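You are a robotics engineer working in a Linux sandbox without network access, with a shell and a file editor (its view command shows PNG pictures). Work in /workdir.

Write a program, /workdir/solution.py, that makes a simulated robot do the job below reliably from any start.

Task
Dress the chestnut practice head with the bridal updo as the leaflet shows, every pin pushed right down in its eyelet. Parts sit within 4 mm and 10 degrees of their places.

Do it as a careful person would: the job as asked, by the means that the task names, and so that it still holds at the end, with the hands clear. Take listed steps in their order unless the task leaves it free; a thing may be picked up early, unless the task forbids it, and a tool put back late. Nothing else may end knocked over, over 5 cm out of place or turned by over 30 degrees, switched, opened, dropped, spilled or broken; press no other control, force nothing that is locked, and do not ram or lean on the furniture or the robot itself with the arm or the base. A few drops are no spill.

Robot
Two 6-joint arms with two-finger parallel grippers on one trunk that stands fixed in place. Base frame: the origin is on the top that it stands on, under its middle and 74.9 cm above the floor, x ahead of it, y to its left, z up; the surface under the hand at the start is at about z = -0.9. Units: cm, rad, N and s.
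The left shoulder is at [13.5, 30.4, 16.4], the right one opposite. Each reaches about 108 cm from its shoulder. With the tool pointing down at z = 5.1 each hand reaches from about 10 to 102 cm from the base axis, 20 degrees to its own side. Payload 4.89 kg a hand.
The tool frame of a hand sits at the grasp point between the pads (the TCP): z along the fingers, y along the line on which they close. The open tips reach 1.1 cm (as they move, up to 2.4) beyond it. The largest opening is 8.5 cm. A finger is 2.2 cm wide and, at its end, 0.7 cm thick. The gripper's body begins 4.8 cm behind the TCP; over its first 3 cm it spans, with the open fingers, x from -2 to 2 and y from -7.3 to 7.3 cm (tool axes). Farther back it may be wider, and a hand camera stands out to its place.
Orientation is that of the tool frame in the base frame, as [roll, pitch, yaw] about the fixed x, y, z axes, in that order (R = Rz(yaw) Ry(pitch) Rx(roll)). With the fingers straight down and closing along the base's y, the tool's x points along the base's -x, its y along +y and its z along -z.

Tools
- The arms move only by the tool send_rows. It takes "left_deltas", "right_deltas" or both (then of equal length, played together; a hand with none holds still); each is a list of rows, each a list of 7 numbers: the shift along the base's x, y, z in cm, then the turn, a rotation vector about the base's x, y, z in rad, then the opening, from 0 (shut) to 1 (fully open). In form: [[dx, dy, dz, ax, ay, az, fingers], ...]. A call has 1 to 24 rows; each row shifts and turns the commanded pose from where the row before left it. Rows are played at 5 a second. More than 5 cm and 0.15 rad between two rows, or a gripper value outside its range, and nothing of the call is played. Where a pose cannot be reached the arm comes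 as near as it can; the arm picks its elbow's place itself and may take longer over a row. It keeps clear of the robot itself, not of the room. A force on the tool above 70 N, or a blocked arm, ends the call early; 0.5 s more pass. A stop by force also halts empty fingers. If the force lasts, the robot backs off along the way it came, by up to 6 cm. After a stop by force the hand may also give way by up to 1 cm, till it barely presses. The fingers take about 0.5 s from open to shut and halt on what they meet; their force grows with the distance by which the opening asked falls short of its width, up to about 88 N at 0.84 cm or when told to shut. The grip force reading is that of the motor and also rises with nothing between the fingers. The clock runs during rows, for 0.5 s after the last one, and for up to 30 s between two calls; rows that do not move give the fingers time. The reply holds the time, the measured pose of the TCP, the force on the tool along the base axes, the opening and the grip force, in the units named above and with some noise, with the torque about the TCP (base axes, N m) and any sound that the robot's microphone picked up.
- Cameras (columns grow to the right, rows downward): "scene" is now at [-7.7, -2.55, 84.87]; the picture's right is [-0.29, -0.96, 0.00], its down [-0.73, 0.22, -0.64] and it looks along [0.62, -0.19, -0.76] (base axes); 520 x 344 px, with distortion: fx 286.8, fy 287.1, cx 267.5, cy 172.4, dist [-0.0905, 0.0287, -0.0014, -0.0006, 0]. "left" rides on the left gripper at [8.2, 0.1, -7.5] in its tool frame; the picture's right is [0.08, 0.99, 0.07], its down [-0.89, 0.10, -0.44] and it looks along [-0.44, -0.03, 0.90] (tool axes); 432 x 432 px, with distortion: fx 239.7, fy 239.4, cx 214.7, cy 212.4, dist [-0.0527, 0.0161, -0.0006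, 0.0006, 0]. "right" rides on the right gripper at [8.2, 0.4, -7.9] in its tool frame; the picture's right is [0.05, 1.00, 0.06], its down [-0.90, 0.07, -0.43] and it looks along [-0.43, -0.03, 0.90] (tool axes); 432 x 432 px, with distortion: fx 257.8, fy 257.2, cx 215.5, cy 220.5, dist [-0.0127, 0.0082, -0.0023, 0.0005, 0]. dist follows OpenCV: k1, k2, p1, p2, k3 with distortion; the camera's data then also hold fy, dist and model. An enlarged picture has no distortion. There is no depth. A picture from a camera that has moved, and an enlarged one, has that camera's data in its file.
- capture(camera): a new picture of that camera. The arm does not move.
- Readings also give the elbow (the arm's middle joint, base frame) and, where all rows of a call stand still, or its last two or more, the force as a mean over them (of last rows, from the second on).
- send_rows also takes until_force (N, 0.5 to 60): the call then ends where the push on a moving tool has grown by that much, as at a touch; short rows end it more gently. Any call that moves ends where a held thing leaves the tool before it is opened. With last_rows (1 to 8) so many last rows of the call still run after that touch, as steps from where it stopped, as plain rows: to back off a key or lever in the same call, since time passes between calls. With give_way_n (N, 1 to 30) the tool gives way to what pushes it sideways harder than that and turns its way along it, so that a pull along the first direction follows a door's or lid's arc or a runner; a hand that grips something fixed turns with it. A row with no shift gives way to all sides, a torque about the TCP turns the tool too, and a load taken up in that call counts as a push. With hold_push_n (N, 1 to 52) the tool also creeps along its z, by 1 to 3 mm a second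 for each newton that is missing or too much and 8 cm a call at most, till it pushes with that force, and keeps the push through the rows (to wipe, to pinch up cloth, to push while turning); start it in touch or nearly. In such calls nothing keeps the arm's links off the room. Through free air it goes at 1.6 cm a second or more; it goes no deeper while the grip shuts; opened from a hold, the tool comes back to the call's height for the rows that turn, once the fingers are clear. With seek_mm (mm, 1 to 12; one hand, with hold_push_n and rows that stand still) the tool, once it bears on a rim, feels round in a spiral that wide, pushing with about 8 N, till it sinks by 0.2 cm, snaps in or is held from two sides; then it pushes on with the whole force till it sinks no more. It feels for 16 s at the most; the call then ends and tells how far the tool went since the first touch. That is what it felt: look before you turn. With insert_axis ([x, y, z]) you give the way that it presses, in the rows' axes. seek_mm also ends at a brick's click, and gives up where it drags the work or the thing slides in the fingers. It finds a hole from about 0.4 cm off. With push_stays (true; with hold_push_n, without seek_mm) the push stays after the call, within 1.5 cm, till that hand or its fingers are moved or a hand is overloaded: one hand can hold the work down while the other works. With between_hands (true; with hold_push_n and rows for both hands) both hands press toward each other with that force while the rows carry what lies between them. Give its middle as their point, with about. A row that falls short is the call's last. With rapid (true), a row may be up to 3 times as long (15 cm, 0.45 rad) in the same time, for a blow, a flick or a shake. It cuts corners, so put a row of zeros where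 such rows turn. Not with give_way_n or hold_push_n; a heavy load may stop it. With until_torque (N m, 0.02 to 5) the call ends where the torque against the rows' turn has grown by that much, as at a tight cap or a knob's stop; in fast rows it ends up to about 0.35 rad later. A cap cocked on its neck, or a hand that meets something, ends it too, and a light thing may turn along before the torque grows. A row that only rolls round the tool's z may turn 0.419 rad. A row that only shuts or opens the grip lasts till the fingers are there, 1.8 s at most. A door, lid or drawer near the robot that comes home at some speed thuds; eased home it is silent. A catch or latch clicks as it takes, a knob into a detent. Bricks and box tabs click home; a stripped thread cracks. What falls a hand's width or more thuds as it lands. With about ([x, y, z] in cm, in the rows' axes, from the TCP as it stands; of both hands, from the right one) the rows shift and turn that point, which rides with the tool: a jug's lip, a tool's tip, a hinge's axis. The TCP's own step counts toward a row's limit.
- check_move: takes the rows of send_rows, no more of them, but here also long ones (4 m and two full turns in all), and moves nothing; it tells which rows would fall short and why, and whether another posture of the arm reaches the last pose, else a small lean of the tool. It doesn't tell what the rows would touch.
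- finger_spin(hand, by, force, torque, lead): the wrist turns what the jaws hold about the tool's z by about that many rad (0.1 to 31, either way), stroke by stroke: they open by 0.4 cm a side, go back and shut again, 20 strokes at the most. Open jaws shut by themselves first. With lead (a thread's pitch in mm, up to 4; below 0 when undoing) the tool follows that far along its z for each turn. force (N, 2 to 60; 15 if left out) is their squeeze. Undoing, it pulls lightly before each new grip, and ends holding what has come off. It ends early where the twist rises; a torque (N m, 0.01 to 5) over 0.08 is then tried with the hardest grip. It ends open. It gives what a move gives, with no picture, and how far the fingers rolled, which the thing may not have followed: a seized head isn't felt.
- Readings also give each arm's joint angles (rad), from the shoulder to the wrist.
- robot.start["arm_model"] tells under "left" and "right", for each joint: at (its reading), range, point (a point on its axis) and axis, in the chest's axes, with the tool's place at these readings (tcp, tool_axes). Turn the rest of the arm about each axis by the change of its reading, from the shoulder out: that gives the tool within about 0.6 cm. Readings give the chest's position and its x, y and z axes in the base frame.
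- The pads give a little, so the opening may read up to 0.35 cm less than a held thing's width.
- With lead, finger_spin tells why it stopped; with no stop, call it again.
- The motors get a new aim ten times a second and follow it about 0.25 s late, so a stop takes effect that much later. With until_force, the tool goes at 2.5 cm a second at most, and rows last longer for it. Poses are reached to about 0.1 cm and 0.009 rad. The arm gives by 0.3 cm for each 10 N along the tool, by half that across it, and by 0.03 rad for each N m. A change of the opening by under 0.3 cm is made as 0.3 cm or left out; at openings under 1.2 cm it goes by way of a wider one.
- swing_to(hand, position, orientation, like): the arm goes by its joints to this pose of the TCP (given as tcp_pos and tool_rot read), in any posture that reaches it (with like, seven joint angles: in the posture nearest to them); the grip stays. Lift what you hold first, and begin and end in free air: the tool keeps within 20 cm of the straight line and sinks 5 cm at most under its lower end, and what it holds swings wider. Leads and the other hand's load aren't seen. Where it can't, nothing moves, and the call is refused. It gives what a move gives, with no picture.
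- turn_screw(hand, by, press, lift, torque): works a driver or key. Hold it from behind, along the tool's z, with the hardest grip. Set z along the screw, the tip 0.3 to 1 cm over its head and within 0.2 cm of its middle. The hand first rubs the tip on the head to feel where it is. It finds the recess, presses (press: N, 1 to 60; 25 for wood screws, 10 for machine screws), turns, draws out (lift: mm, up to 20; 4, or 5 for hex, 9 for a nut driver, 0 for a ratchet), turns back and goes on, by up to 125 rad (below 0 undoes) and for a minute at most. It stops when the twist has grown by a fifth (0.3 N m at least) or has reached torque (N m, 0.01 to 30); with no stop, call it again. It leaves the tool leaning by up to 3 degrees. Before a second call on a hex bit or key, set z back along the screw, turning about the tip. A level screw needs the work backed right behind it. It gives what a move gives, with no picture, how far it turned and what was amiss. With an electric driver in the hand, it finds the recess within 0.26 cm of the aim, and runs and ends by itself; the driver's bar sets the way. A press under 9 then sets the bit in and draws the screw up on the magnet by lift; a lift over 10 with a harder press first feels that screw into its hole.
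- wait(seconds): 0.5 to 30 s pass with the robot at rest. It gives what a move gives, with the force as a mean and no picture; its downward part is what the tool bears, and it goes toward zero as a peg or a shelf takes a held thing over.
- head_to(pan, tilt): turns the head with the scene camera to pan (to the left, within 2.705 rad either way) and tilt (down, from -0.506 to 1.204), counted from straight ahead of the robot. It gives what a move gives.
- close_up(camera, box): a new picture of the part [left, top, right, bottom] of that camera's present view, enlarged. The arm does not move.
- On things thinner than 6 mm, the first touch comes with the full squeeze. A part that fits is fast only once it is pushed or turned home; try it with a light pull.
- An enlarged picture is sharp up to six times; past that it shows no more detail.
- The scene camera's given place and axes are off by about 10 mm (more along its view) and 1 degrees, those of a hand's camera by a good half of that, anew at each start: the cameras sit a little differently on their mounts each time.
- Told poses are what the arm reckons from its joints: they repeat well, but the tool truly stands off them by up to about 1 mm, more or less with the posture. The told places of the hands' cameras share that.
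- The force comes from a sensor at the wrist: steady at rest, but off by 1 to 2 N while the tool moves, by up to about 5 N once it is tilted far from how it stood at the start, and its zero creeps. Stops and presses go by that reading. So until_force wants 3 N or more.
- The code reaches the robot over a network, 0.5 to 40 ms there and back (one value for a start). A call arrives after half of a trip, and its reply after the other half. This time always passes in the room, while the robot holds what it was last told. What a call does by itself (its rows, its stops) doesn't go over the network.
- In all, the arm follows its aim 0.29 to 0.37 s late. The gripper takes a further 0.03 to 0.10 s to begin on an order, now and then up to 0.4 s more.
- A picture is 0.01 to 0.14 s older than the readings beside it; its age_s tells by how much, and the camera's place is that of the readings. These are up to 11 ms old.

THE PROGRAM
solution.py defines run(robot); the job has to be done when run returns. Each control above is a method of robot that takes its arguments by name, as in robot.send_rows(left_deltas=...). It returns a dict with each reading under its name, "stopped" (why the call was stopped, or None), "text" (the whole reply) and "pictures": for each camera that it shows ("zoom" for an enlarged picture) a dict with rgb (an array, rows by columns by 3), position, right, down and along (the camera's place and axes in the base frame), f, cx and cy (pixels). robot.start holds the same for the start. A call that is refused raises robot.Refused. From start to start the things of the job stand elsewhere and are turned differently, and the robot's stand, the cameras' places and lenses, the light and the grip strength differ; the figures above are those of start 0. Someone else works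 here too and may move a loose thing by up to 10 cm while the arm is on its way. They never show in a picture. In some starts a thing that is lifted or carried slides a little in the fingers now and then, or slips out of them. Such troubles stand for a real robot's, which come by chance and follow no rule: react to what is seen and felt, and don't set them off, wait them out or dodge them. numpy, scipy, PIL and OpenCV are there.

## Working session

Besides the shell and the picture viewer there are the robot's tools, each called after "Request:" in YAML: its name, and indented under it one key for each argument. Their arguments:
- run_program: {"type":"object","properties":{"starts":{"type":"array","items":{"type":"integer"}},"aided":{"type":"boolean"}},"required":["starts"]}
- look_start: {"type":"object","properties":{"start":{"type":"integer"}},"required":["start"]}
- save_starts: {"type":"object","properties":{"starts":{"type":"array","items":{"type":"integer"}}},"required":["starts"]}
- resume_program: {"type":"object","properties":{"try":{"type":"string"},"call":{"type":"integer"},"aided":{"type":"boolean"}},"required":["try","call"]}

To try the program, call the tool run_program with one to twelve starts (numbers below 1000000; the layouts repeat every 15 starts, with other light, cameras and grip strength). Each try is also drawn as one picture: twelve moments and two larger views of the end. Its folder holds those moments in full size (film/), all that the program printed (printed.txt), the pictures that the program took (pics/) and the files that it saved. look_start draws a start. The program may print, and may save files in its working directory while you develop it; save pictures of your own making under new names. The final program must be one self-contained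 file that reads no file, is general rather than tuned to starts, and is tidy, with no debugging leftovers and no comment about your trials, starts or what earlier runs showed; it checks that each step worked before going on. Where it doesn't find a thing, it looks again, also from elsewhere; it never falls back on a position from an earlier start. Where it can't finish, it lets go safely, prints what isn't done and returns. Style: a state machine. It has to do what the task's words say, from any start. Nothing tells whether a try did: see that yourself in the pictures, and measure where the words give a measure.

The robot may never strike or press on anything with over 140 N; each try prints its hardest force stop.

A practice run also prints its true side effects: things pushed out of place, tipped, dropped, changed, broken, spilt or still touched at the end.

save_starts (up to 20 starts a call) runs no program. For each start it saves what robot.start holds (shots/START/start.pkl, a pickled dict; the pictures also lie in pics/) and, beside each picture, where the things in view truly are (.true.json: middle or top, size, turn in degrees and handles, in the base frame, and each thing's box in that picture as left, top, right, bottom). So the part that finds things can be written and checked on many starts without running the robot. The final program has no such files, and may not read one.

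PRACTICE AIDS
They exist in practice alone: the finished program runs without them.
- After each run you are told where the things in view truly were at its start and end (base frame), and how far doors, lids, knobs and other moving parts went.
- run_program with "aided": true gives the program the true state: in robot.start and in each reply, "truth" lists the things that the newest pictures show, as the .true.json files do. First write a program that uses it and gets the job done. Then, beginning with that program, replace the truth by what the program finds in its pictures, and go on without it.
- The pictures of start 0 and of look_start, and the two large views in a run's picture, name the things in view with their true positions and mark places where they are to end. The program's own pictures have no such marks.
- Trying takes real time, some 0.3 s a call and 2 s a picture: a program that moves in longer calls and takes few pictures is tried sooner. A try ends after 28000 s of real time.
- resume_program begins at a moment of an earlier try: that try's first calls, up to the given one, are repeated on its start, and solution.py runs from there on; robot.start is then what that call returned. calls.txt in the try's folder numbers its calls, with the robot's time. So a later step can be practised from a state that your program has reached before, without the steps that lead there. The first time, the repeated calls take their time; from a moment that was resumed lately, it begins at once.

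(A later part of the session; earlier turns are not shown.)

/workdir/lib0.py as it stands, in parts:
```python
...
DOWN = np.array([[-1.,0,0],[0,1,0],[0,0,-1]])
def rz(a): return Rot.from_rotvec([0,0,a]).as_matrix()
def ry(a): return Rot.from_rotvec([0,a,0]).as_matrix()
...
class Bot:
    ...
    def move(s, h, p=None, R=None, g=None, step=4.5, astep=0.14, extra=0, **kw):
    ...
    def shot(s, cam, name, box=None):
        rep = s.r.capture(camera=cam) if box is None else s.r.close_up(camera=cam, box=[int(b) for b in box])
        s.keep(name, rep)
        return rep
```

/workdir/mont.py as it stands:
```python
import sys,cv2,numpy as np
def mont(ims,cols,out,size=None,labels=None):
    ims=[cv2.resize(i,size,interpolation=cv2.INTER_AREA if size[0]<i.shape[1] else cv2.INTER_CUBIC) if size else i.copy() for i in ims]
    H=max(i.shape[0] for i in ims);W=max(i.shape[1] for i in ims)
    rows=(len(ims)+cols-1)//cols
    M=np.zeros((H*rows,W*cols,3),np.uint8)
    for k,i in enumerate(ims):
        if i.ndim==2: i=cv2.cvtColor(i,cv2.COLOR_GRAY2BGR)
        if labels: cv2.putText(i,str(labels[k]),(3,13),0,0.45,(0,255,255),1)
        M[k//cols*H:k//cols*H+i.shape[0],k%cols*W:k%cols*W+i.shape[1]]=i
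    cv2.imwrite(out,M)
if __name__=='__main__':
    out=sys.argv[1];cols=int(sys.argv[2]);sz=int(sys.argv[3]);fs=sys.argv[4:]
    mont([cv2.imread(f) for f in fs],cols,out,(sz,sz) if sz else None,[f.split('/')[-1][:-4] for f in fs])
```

View /workdir/tmp/a.png

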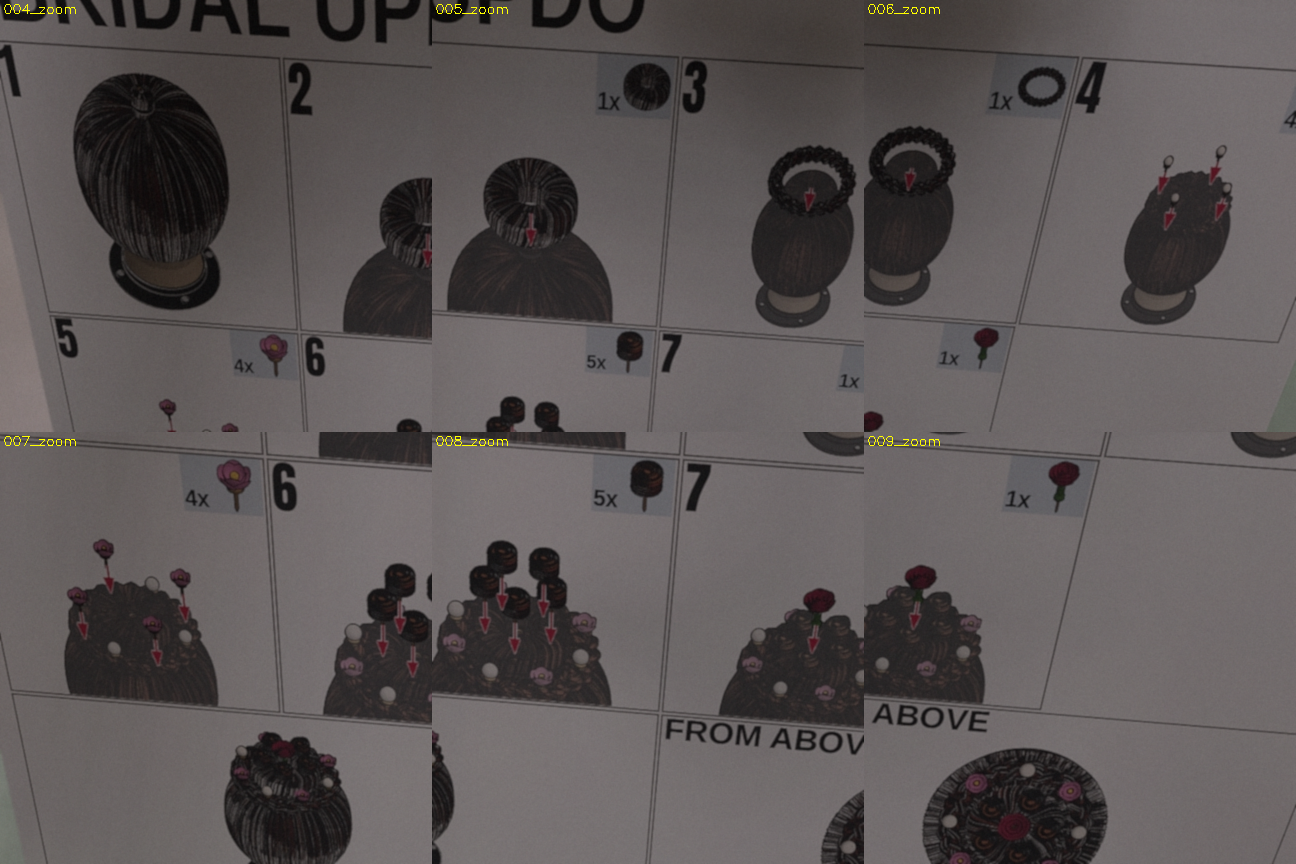

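View /workdir/tmp/b.png

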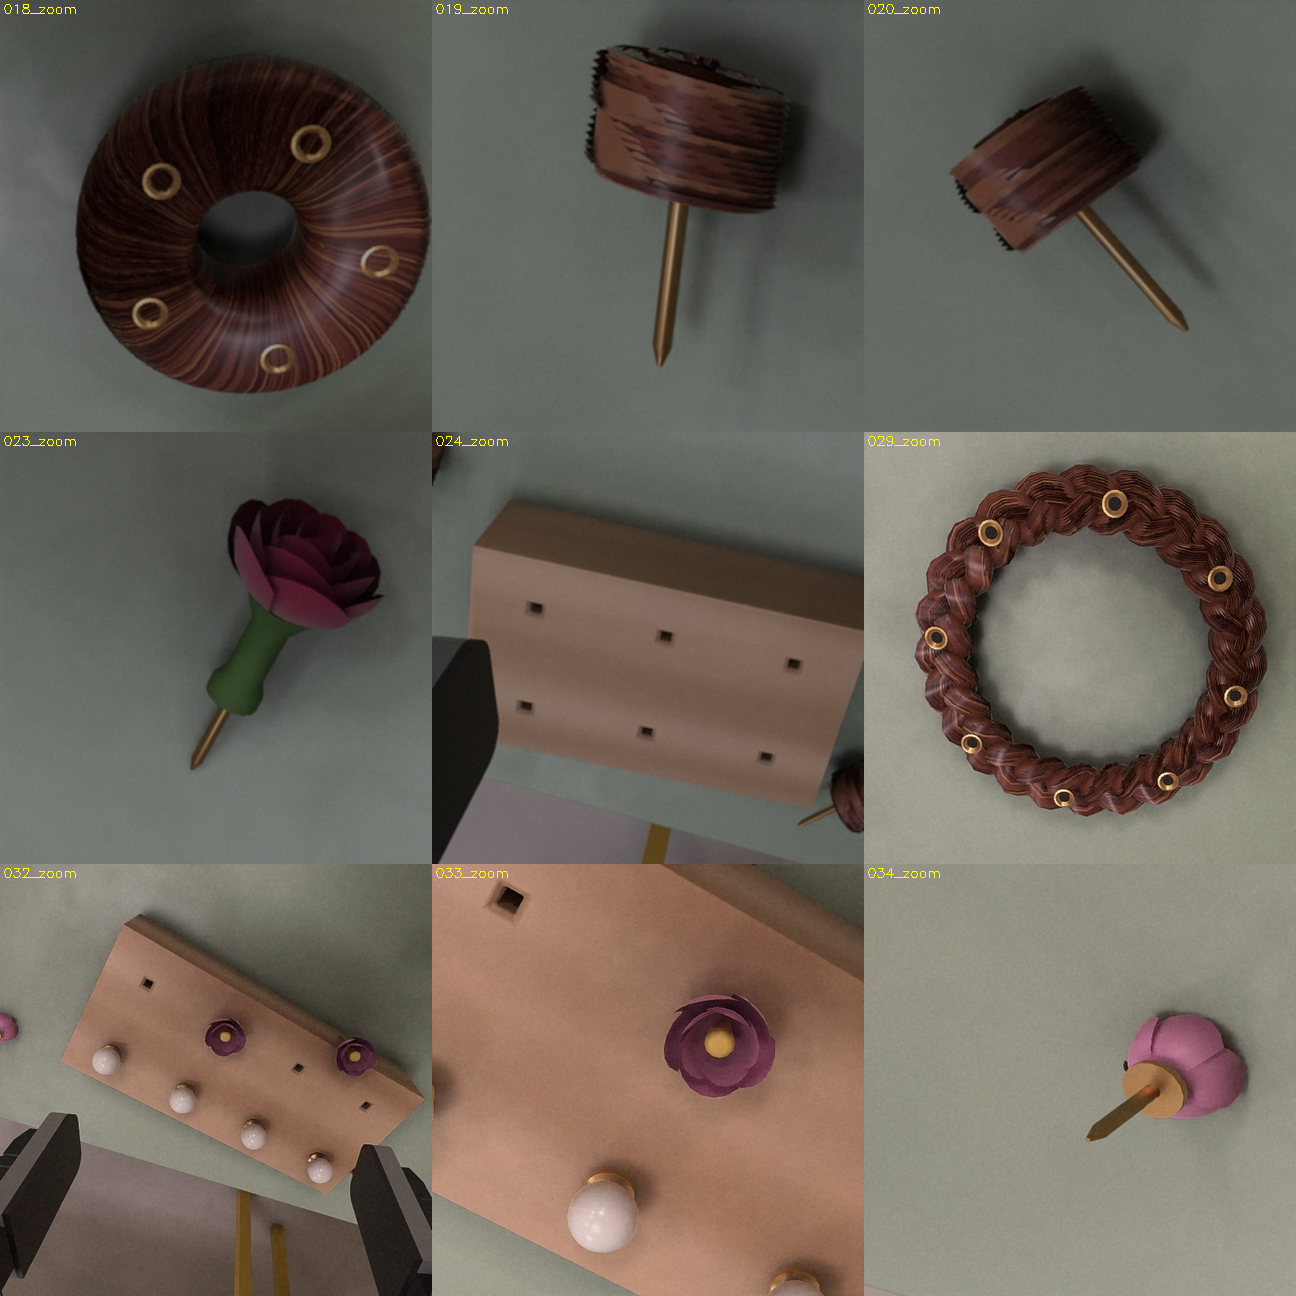

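View /workdir/tmp/c.png

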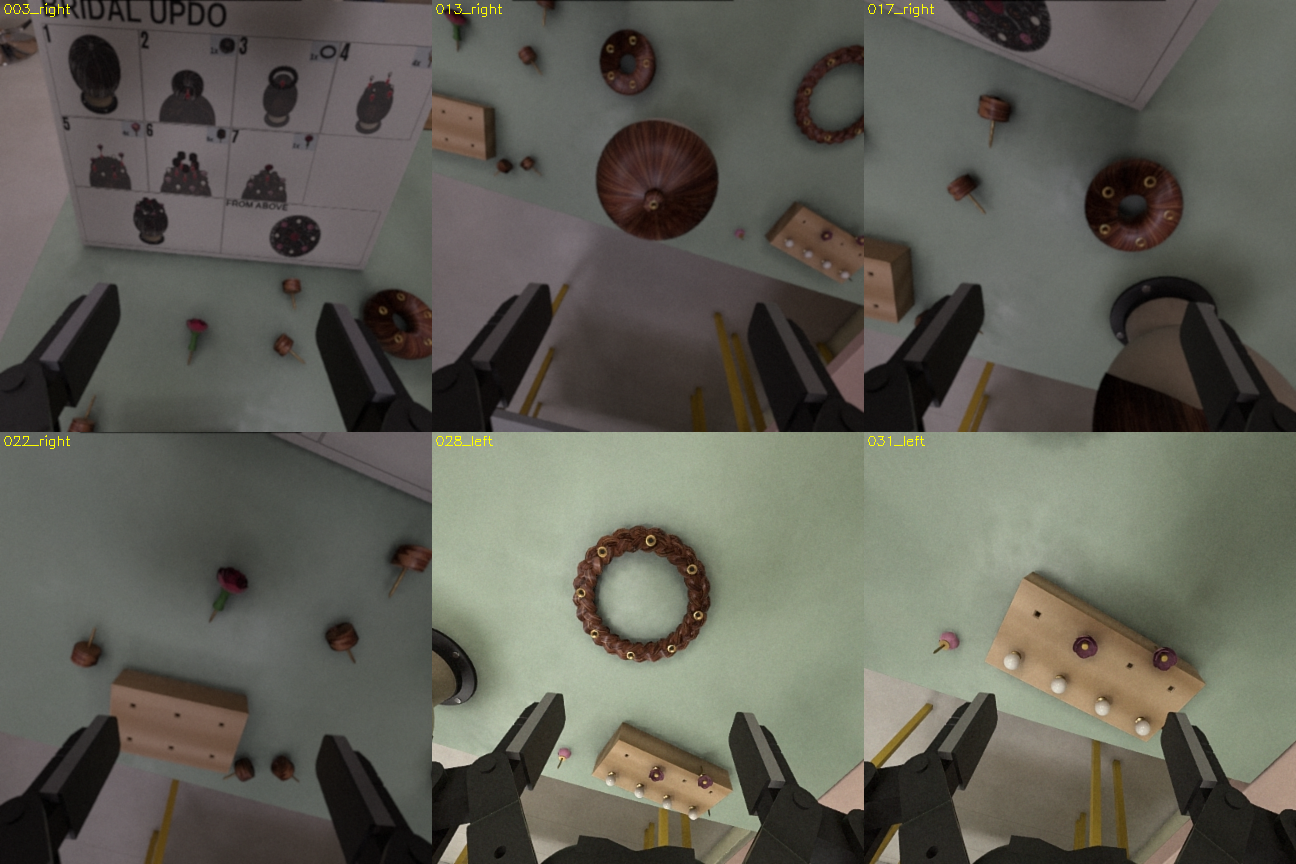

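```bash
cd /workdir; mkdir -p src
cat > src/kin_test.py <<'EOF'
import numpy as np
from scipy.spatial.transform import Rotation as Rot
UP=np.array([0,0,1.])
def unit(v): return v/np.linalg.norm(v,axis=-1,keepdims=True)
class Kin:
    def __init__(s, model, chest):
        P=np.array(model['point'])+chest; A=np.array(model['axis']); q=np.array(model['at']); tcp=np.array(model['tcp'])+chest
        T=np.array(model['tool_axes']).T
        n=A[1]; e=np.cross(n,UP); s.base=P[0]
        pl=lambda p: np.array([(p-s.base)@e,(p-s.base)[2]])
        s.l1=np.linalg.norm(pl(P[3])); s.l2=np.linalg.norm(pl(P[4])-pl(P[3]))
        z=T[:,2]; u=unit(np.cross(z,n))
        s.l3=(P[6]-P[5])@u; s.l4=(tcp-P[5])@z
        s.off=(P[5]-s.base)@n
        print(s.l1,s.l2,s.l3,s.l4,s.off,(P[1]-s.base)@n,(P[3]-s.base)@n)
        print('signs',A[0]@UP,A[1]@n,A[3]@n,A[4]@n,A[5]@u,A[6]@z)
    def ik(s,p,R):
        z=R[:,2];W=p-s.l4*z-s.base
        phi=np.arctan2(W[1],W[0])-np.arcsin(s.off/np.hypot(W[0],W[1]))
        e=np.array([np.cos(phi),np.sin(phi),0]);n=np.cross(UP,e)
        u=unit(np.cross(z,n));V=W-s.l3*u;r,h=V@e,V[2]
        q3=np.arccos((r*r+h*h-s.l1**2-s.l2**2)/(2*s.l1*s.l2))
        q2=np.arctan2(r,h)-np.arctan2(s.l2*np.sin(q3),s.l1+s.l2*np.cos(q3))
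        pitch=np.arctan2(-u[2],u@e)
        return np.array([phi,q2,q3,q2+q3-pitch,np.arcsin(z@n),np.arctan2(R[:,1]@u,-R[:,0]@u)])
if __name__=='__main__':
    import pickle
    for st in (0,4):
        d=pickle.load(open(f'shots/{st}/start.pkl','rb'))
        K={h:Kin(d['arm_model'][h],np.array(d['chest position'])) for h in ('left','right')}
        print(d['chest position'],d['chest axes'],K['left'].base,K['right'].base)
    for run in ('003','004'):
      for name,r in pickle.load(open(f'runs/{run}_start0/log.pkl','rb')):
        if name in ('a','b','l2'):
          for h in K:
            print(h,K[h].ik(np.array(r[h+'_tcp_pos']),Rot.from_euler('xyz',r[h+'_tool_rot']).as_matrix()).round(3),r[h+'_joint angles'])
EOF
python3 src/kin_test.py
cat lib0.py > solution.py; cat >> solution.py <<'EOF'

def proj(pic, P):
    d = np.array(P,float)-pic['position']
    z = d@pic['along']
    return np.array([pic['cx']+pic['f']*(d@pic['right'])/z, pic['cy']+pic['f']*(d@pic['down'])/z]), z

def zoom_at(b, h, name, P, size):
    pic = b.campic
    uv,z = proj(pic,P)
    r = max(36, size/2*pic['f']/z)
    uv = np.clip(uv, r, 432-r)
    return b.shot(h, name, [uv[0]-r,uv[1]-r,uv[0]+r,uv[1]+r])

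def run(robot):
    b = Bot(robot)
    T = robot.start['truth']
    lf = [t for t in T if t['name']=='leaflet'][0]
    a = np.radians(lf['yaw']-90)
    n = np.array([np.cos(a),np.sin(a),0]); u=np.array([-n[1],n[0],0])
    c = np.array(lf['centre'])
    b.shot('scene','s',[205,92,275,162])
    r = b.move('right', c+n*30+[0,0,28], rz(a)@DOWN)
    r = b.move('right', c+n*22+[0,0,2], rz(a)@ry(1.2)@DOWN)
    b.campic = b.shot('right','b')['pictures']['right']
    for i,(s,zz) in enumerate([(-10,-9),(10,-9),(-5,-2),(5,-2)]):
        zoom_at(b,'right','z%d'%i, c+u*s+[0,0,zz]-n*zz*0.4+n*4, 11)
    r = b.move('right', c+n*30+[0,0,28], rz(a)@DOWN)
    b.move('right', [82,-19,30], DOWN)
    b.campic = b.shot('right','head')['pictures']['right']
    zoom_at(b,'right','top',[76,-17,22],12)
    b.move('right', [76,-35,30], rz(1.57)@DOWN)
    b.move('right', [76,-35,20], rz(1.57)@ry(-0.9)@DOWN)
    b.campic = b.shot('right','head')['pictures']['right']
    b.move('right', [76,-30,30], rz(1.57)@ry(-0.9)@DOWN)
    b.campic = b.shot('right','head')['pictures']['right']
    zoom_at(b,'right','top',[76,-17,22],12)
    b.move('right', [76,-50,30], DOWN)
    b.move('left', [80,10,25], rz(-1.9)@DOWN)
    b.move('left', [82,3,18], rz(-1.9)@ry(-0.8)@DOWN)
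    b.campic = b.shot('left','l1')['pictures']['left']
    zoom_at(b,'left','head', [76,-17,11], 28)
    b.move('left', [62,0,18], rz(-0.9)@ry(-0.8)@DOWN)
    b.campic = b.shot('left','l1')['pictures']['left']
    zoom_at(b,'left','head', [76,-17,11], 28)
EOF
```

```text
42.50276822271227 39.20156509536832 9.996483809430664 24.206943000000003 -13.397226 -13.801708000000001 -0.7016799999999979
signs -1.0 1.0000103200000001 1.0000103200000001 -1.0000103200000001 1.0000052049691668 -1.0000001
42.49960147241459 39.20752584215148 9.997093143911775 24.206322000000004 13.398062 13.795909999999996 0.6989840000000024
signs 1.0 1.0000874 1.0000874 -1.0000874 -1.0000438785443566 1.0000004
[-0.01, -0.01, 16.41] [[1.0, 0.0005, 0.0], [-0.0005, 1.0, 0.0], [0.0, 0.0, 1.0]] [ 5.99 41.99 16.41] [  5.99 -42.01  16.41]
42.500936741133145 39.2027529842517 9.994702429961661 24.206424999999992 -13.398548000000007 -13.801448000000002 -0.7011429999999972
signs -1.0 0.9999158600000001 0.9999158600000001 -0.9999158600000001 0.9999580082655023 -1.00000034
42.50131489670418 39.19497929575797 10.002454182508945 24.20179500000001 13.405016999999997 13.803822999999998 0.6964430000000016
signs 1.0 1.00000541 1.00000541 -1.00000541 -1.000002724783283 1.00000005
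[-0.01, -0.01, 16.42] [[1.0, 0.0, 0.0], [0.0, 1.0, 0.0], [0.0, 0.0, 1.0]] [ 5.99 41.99 16.42] [  5.99 -42.01  16.42]Traceback (most recent call last):
  File "/workdir/src/kin_test.py", line 36, in <module>
    print(h,K[h].ik(np.array(r[h+'_tcp_pos']),Rot.from_euler('xyz',r[h+'_tool_rot']).as_matrix()).round(3),r[h+'_joint angles'])
                             ~^^^^^^^^^^^^^^
KeyError: 'left_tcp_pos'
```

Request:
run_program:
  starts: [0]
  aided: true

```text
start 0: the program ran to its end; ended at 27 s after 26 calls; force stops 0; side effects: none; picture: runs/005_start0/film.png
truly, at the start (base frame, cm): hair bun middle [63.2, -26.2, 0.7], turned -125.0 degrees; plait ring middle [66.1, 6.3, 0.1], turned 84.0 degrees; pin curl middle [57.1, -38.4, 0.3], turned 78.0 degrees; pin curl middle [81.0, -49.4, 0.3], turned 40.0 degrees; pin curl middle [65.4, -64.9, 0.3], turned -114.0 degrees; pin curl middle [80.2, -43.3, 0.3], turned -42.0 degrees; pin curl middle [63.7, -41.0, 0.3], turned 127.0 degrees; pearl pin middle [89.9, 4.1, 2.1], turned 127.0 degrees; blossom pin middle [90.6, -3.7, 0.6], turned 129.0 degrees; pearl pin middle [91.8, 8.0, 2.1], turned 148.0 degrees; blossom pin middle [87.8, 10.0, 1.9], turned -54.0 degrees; rose pin middle [60.3, -52.5, -0.1], turned 78.0 degrees; leaflet middle [40.2, -44.1, 12.5], turned 74.0 degrees
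truly, at the end (base frame, cm): hair bun middle [63.2, -26.2, 0.7], turned -125.0 degrees; plait ring middle [66.1, 6.3, 0.1], turned 84.0 degrees; pin curl middle [57.1, -38.4, 0.3], turned 78.0 degrees; pin curl middle [81.0, -49.4, 0.3], turned 40.0 degrees; pin curl middle [65.4, -64.9, 0.3], turned -114.0 degrees; pin curl middle [80.2, -43.3, 0.3], turned -42.0 degrees; pin curl middle [63.7, -41.0, 0.3], turned 127.0 degrees; pearl pin middle [89.9, 4.1, 2.1], turned 127.0 degrees; blossom pin middle [90.6, -3.7, 0.6], turned 129.0 degrees; rose pin middle [60.3, -52.5, -0.1], turned 78.0 degrees; pin holder middle [73.6, -56.4, 0.7], turned 81.0 degrees; pin holder middle [90.8, 11.0, 0.7], turned 64.0 degrees; leaflet middle [40.2, -44.1, 12.5], turned 74.0 degrees
```

```bash
cd /workdir; python3 - <<'EOF'
import pickle,cv2,numpy as np
from mont import mont
L=pickle.load(open('runs/005_start0/log.pkl','rb'))
print(L[1][1].keys())
ims=[]
for n,r in L:
    for c,p in r['pictures'].items():
        im=p['rgb'][:,:,::-1].astype(float); im=np.clip(im*230/np.percentile(im,99),0,255).astype(np.uint8)
        ims.append(im)
mont(ims[2:6],2,'tmp/a.png',(600,600))
mont(ims[:1]+ims[6:11]+ims[12:],3,'tmp/b.png',(432,432))
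EOF
```

```text
dict_keys(['stopped', 'text', 'taken', 'truth', 'pictures'])
```

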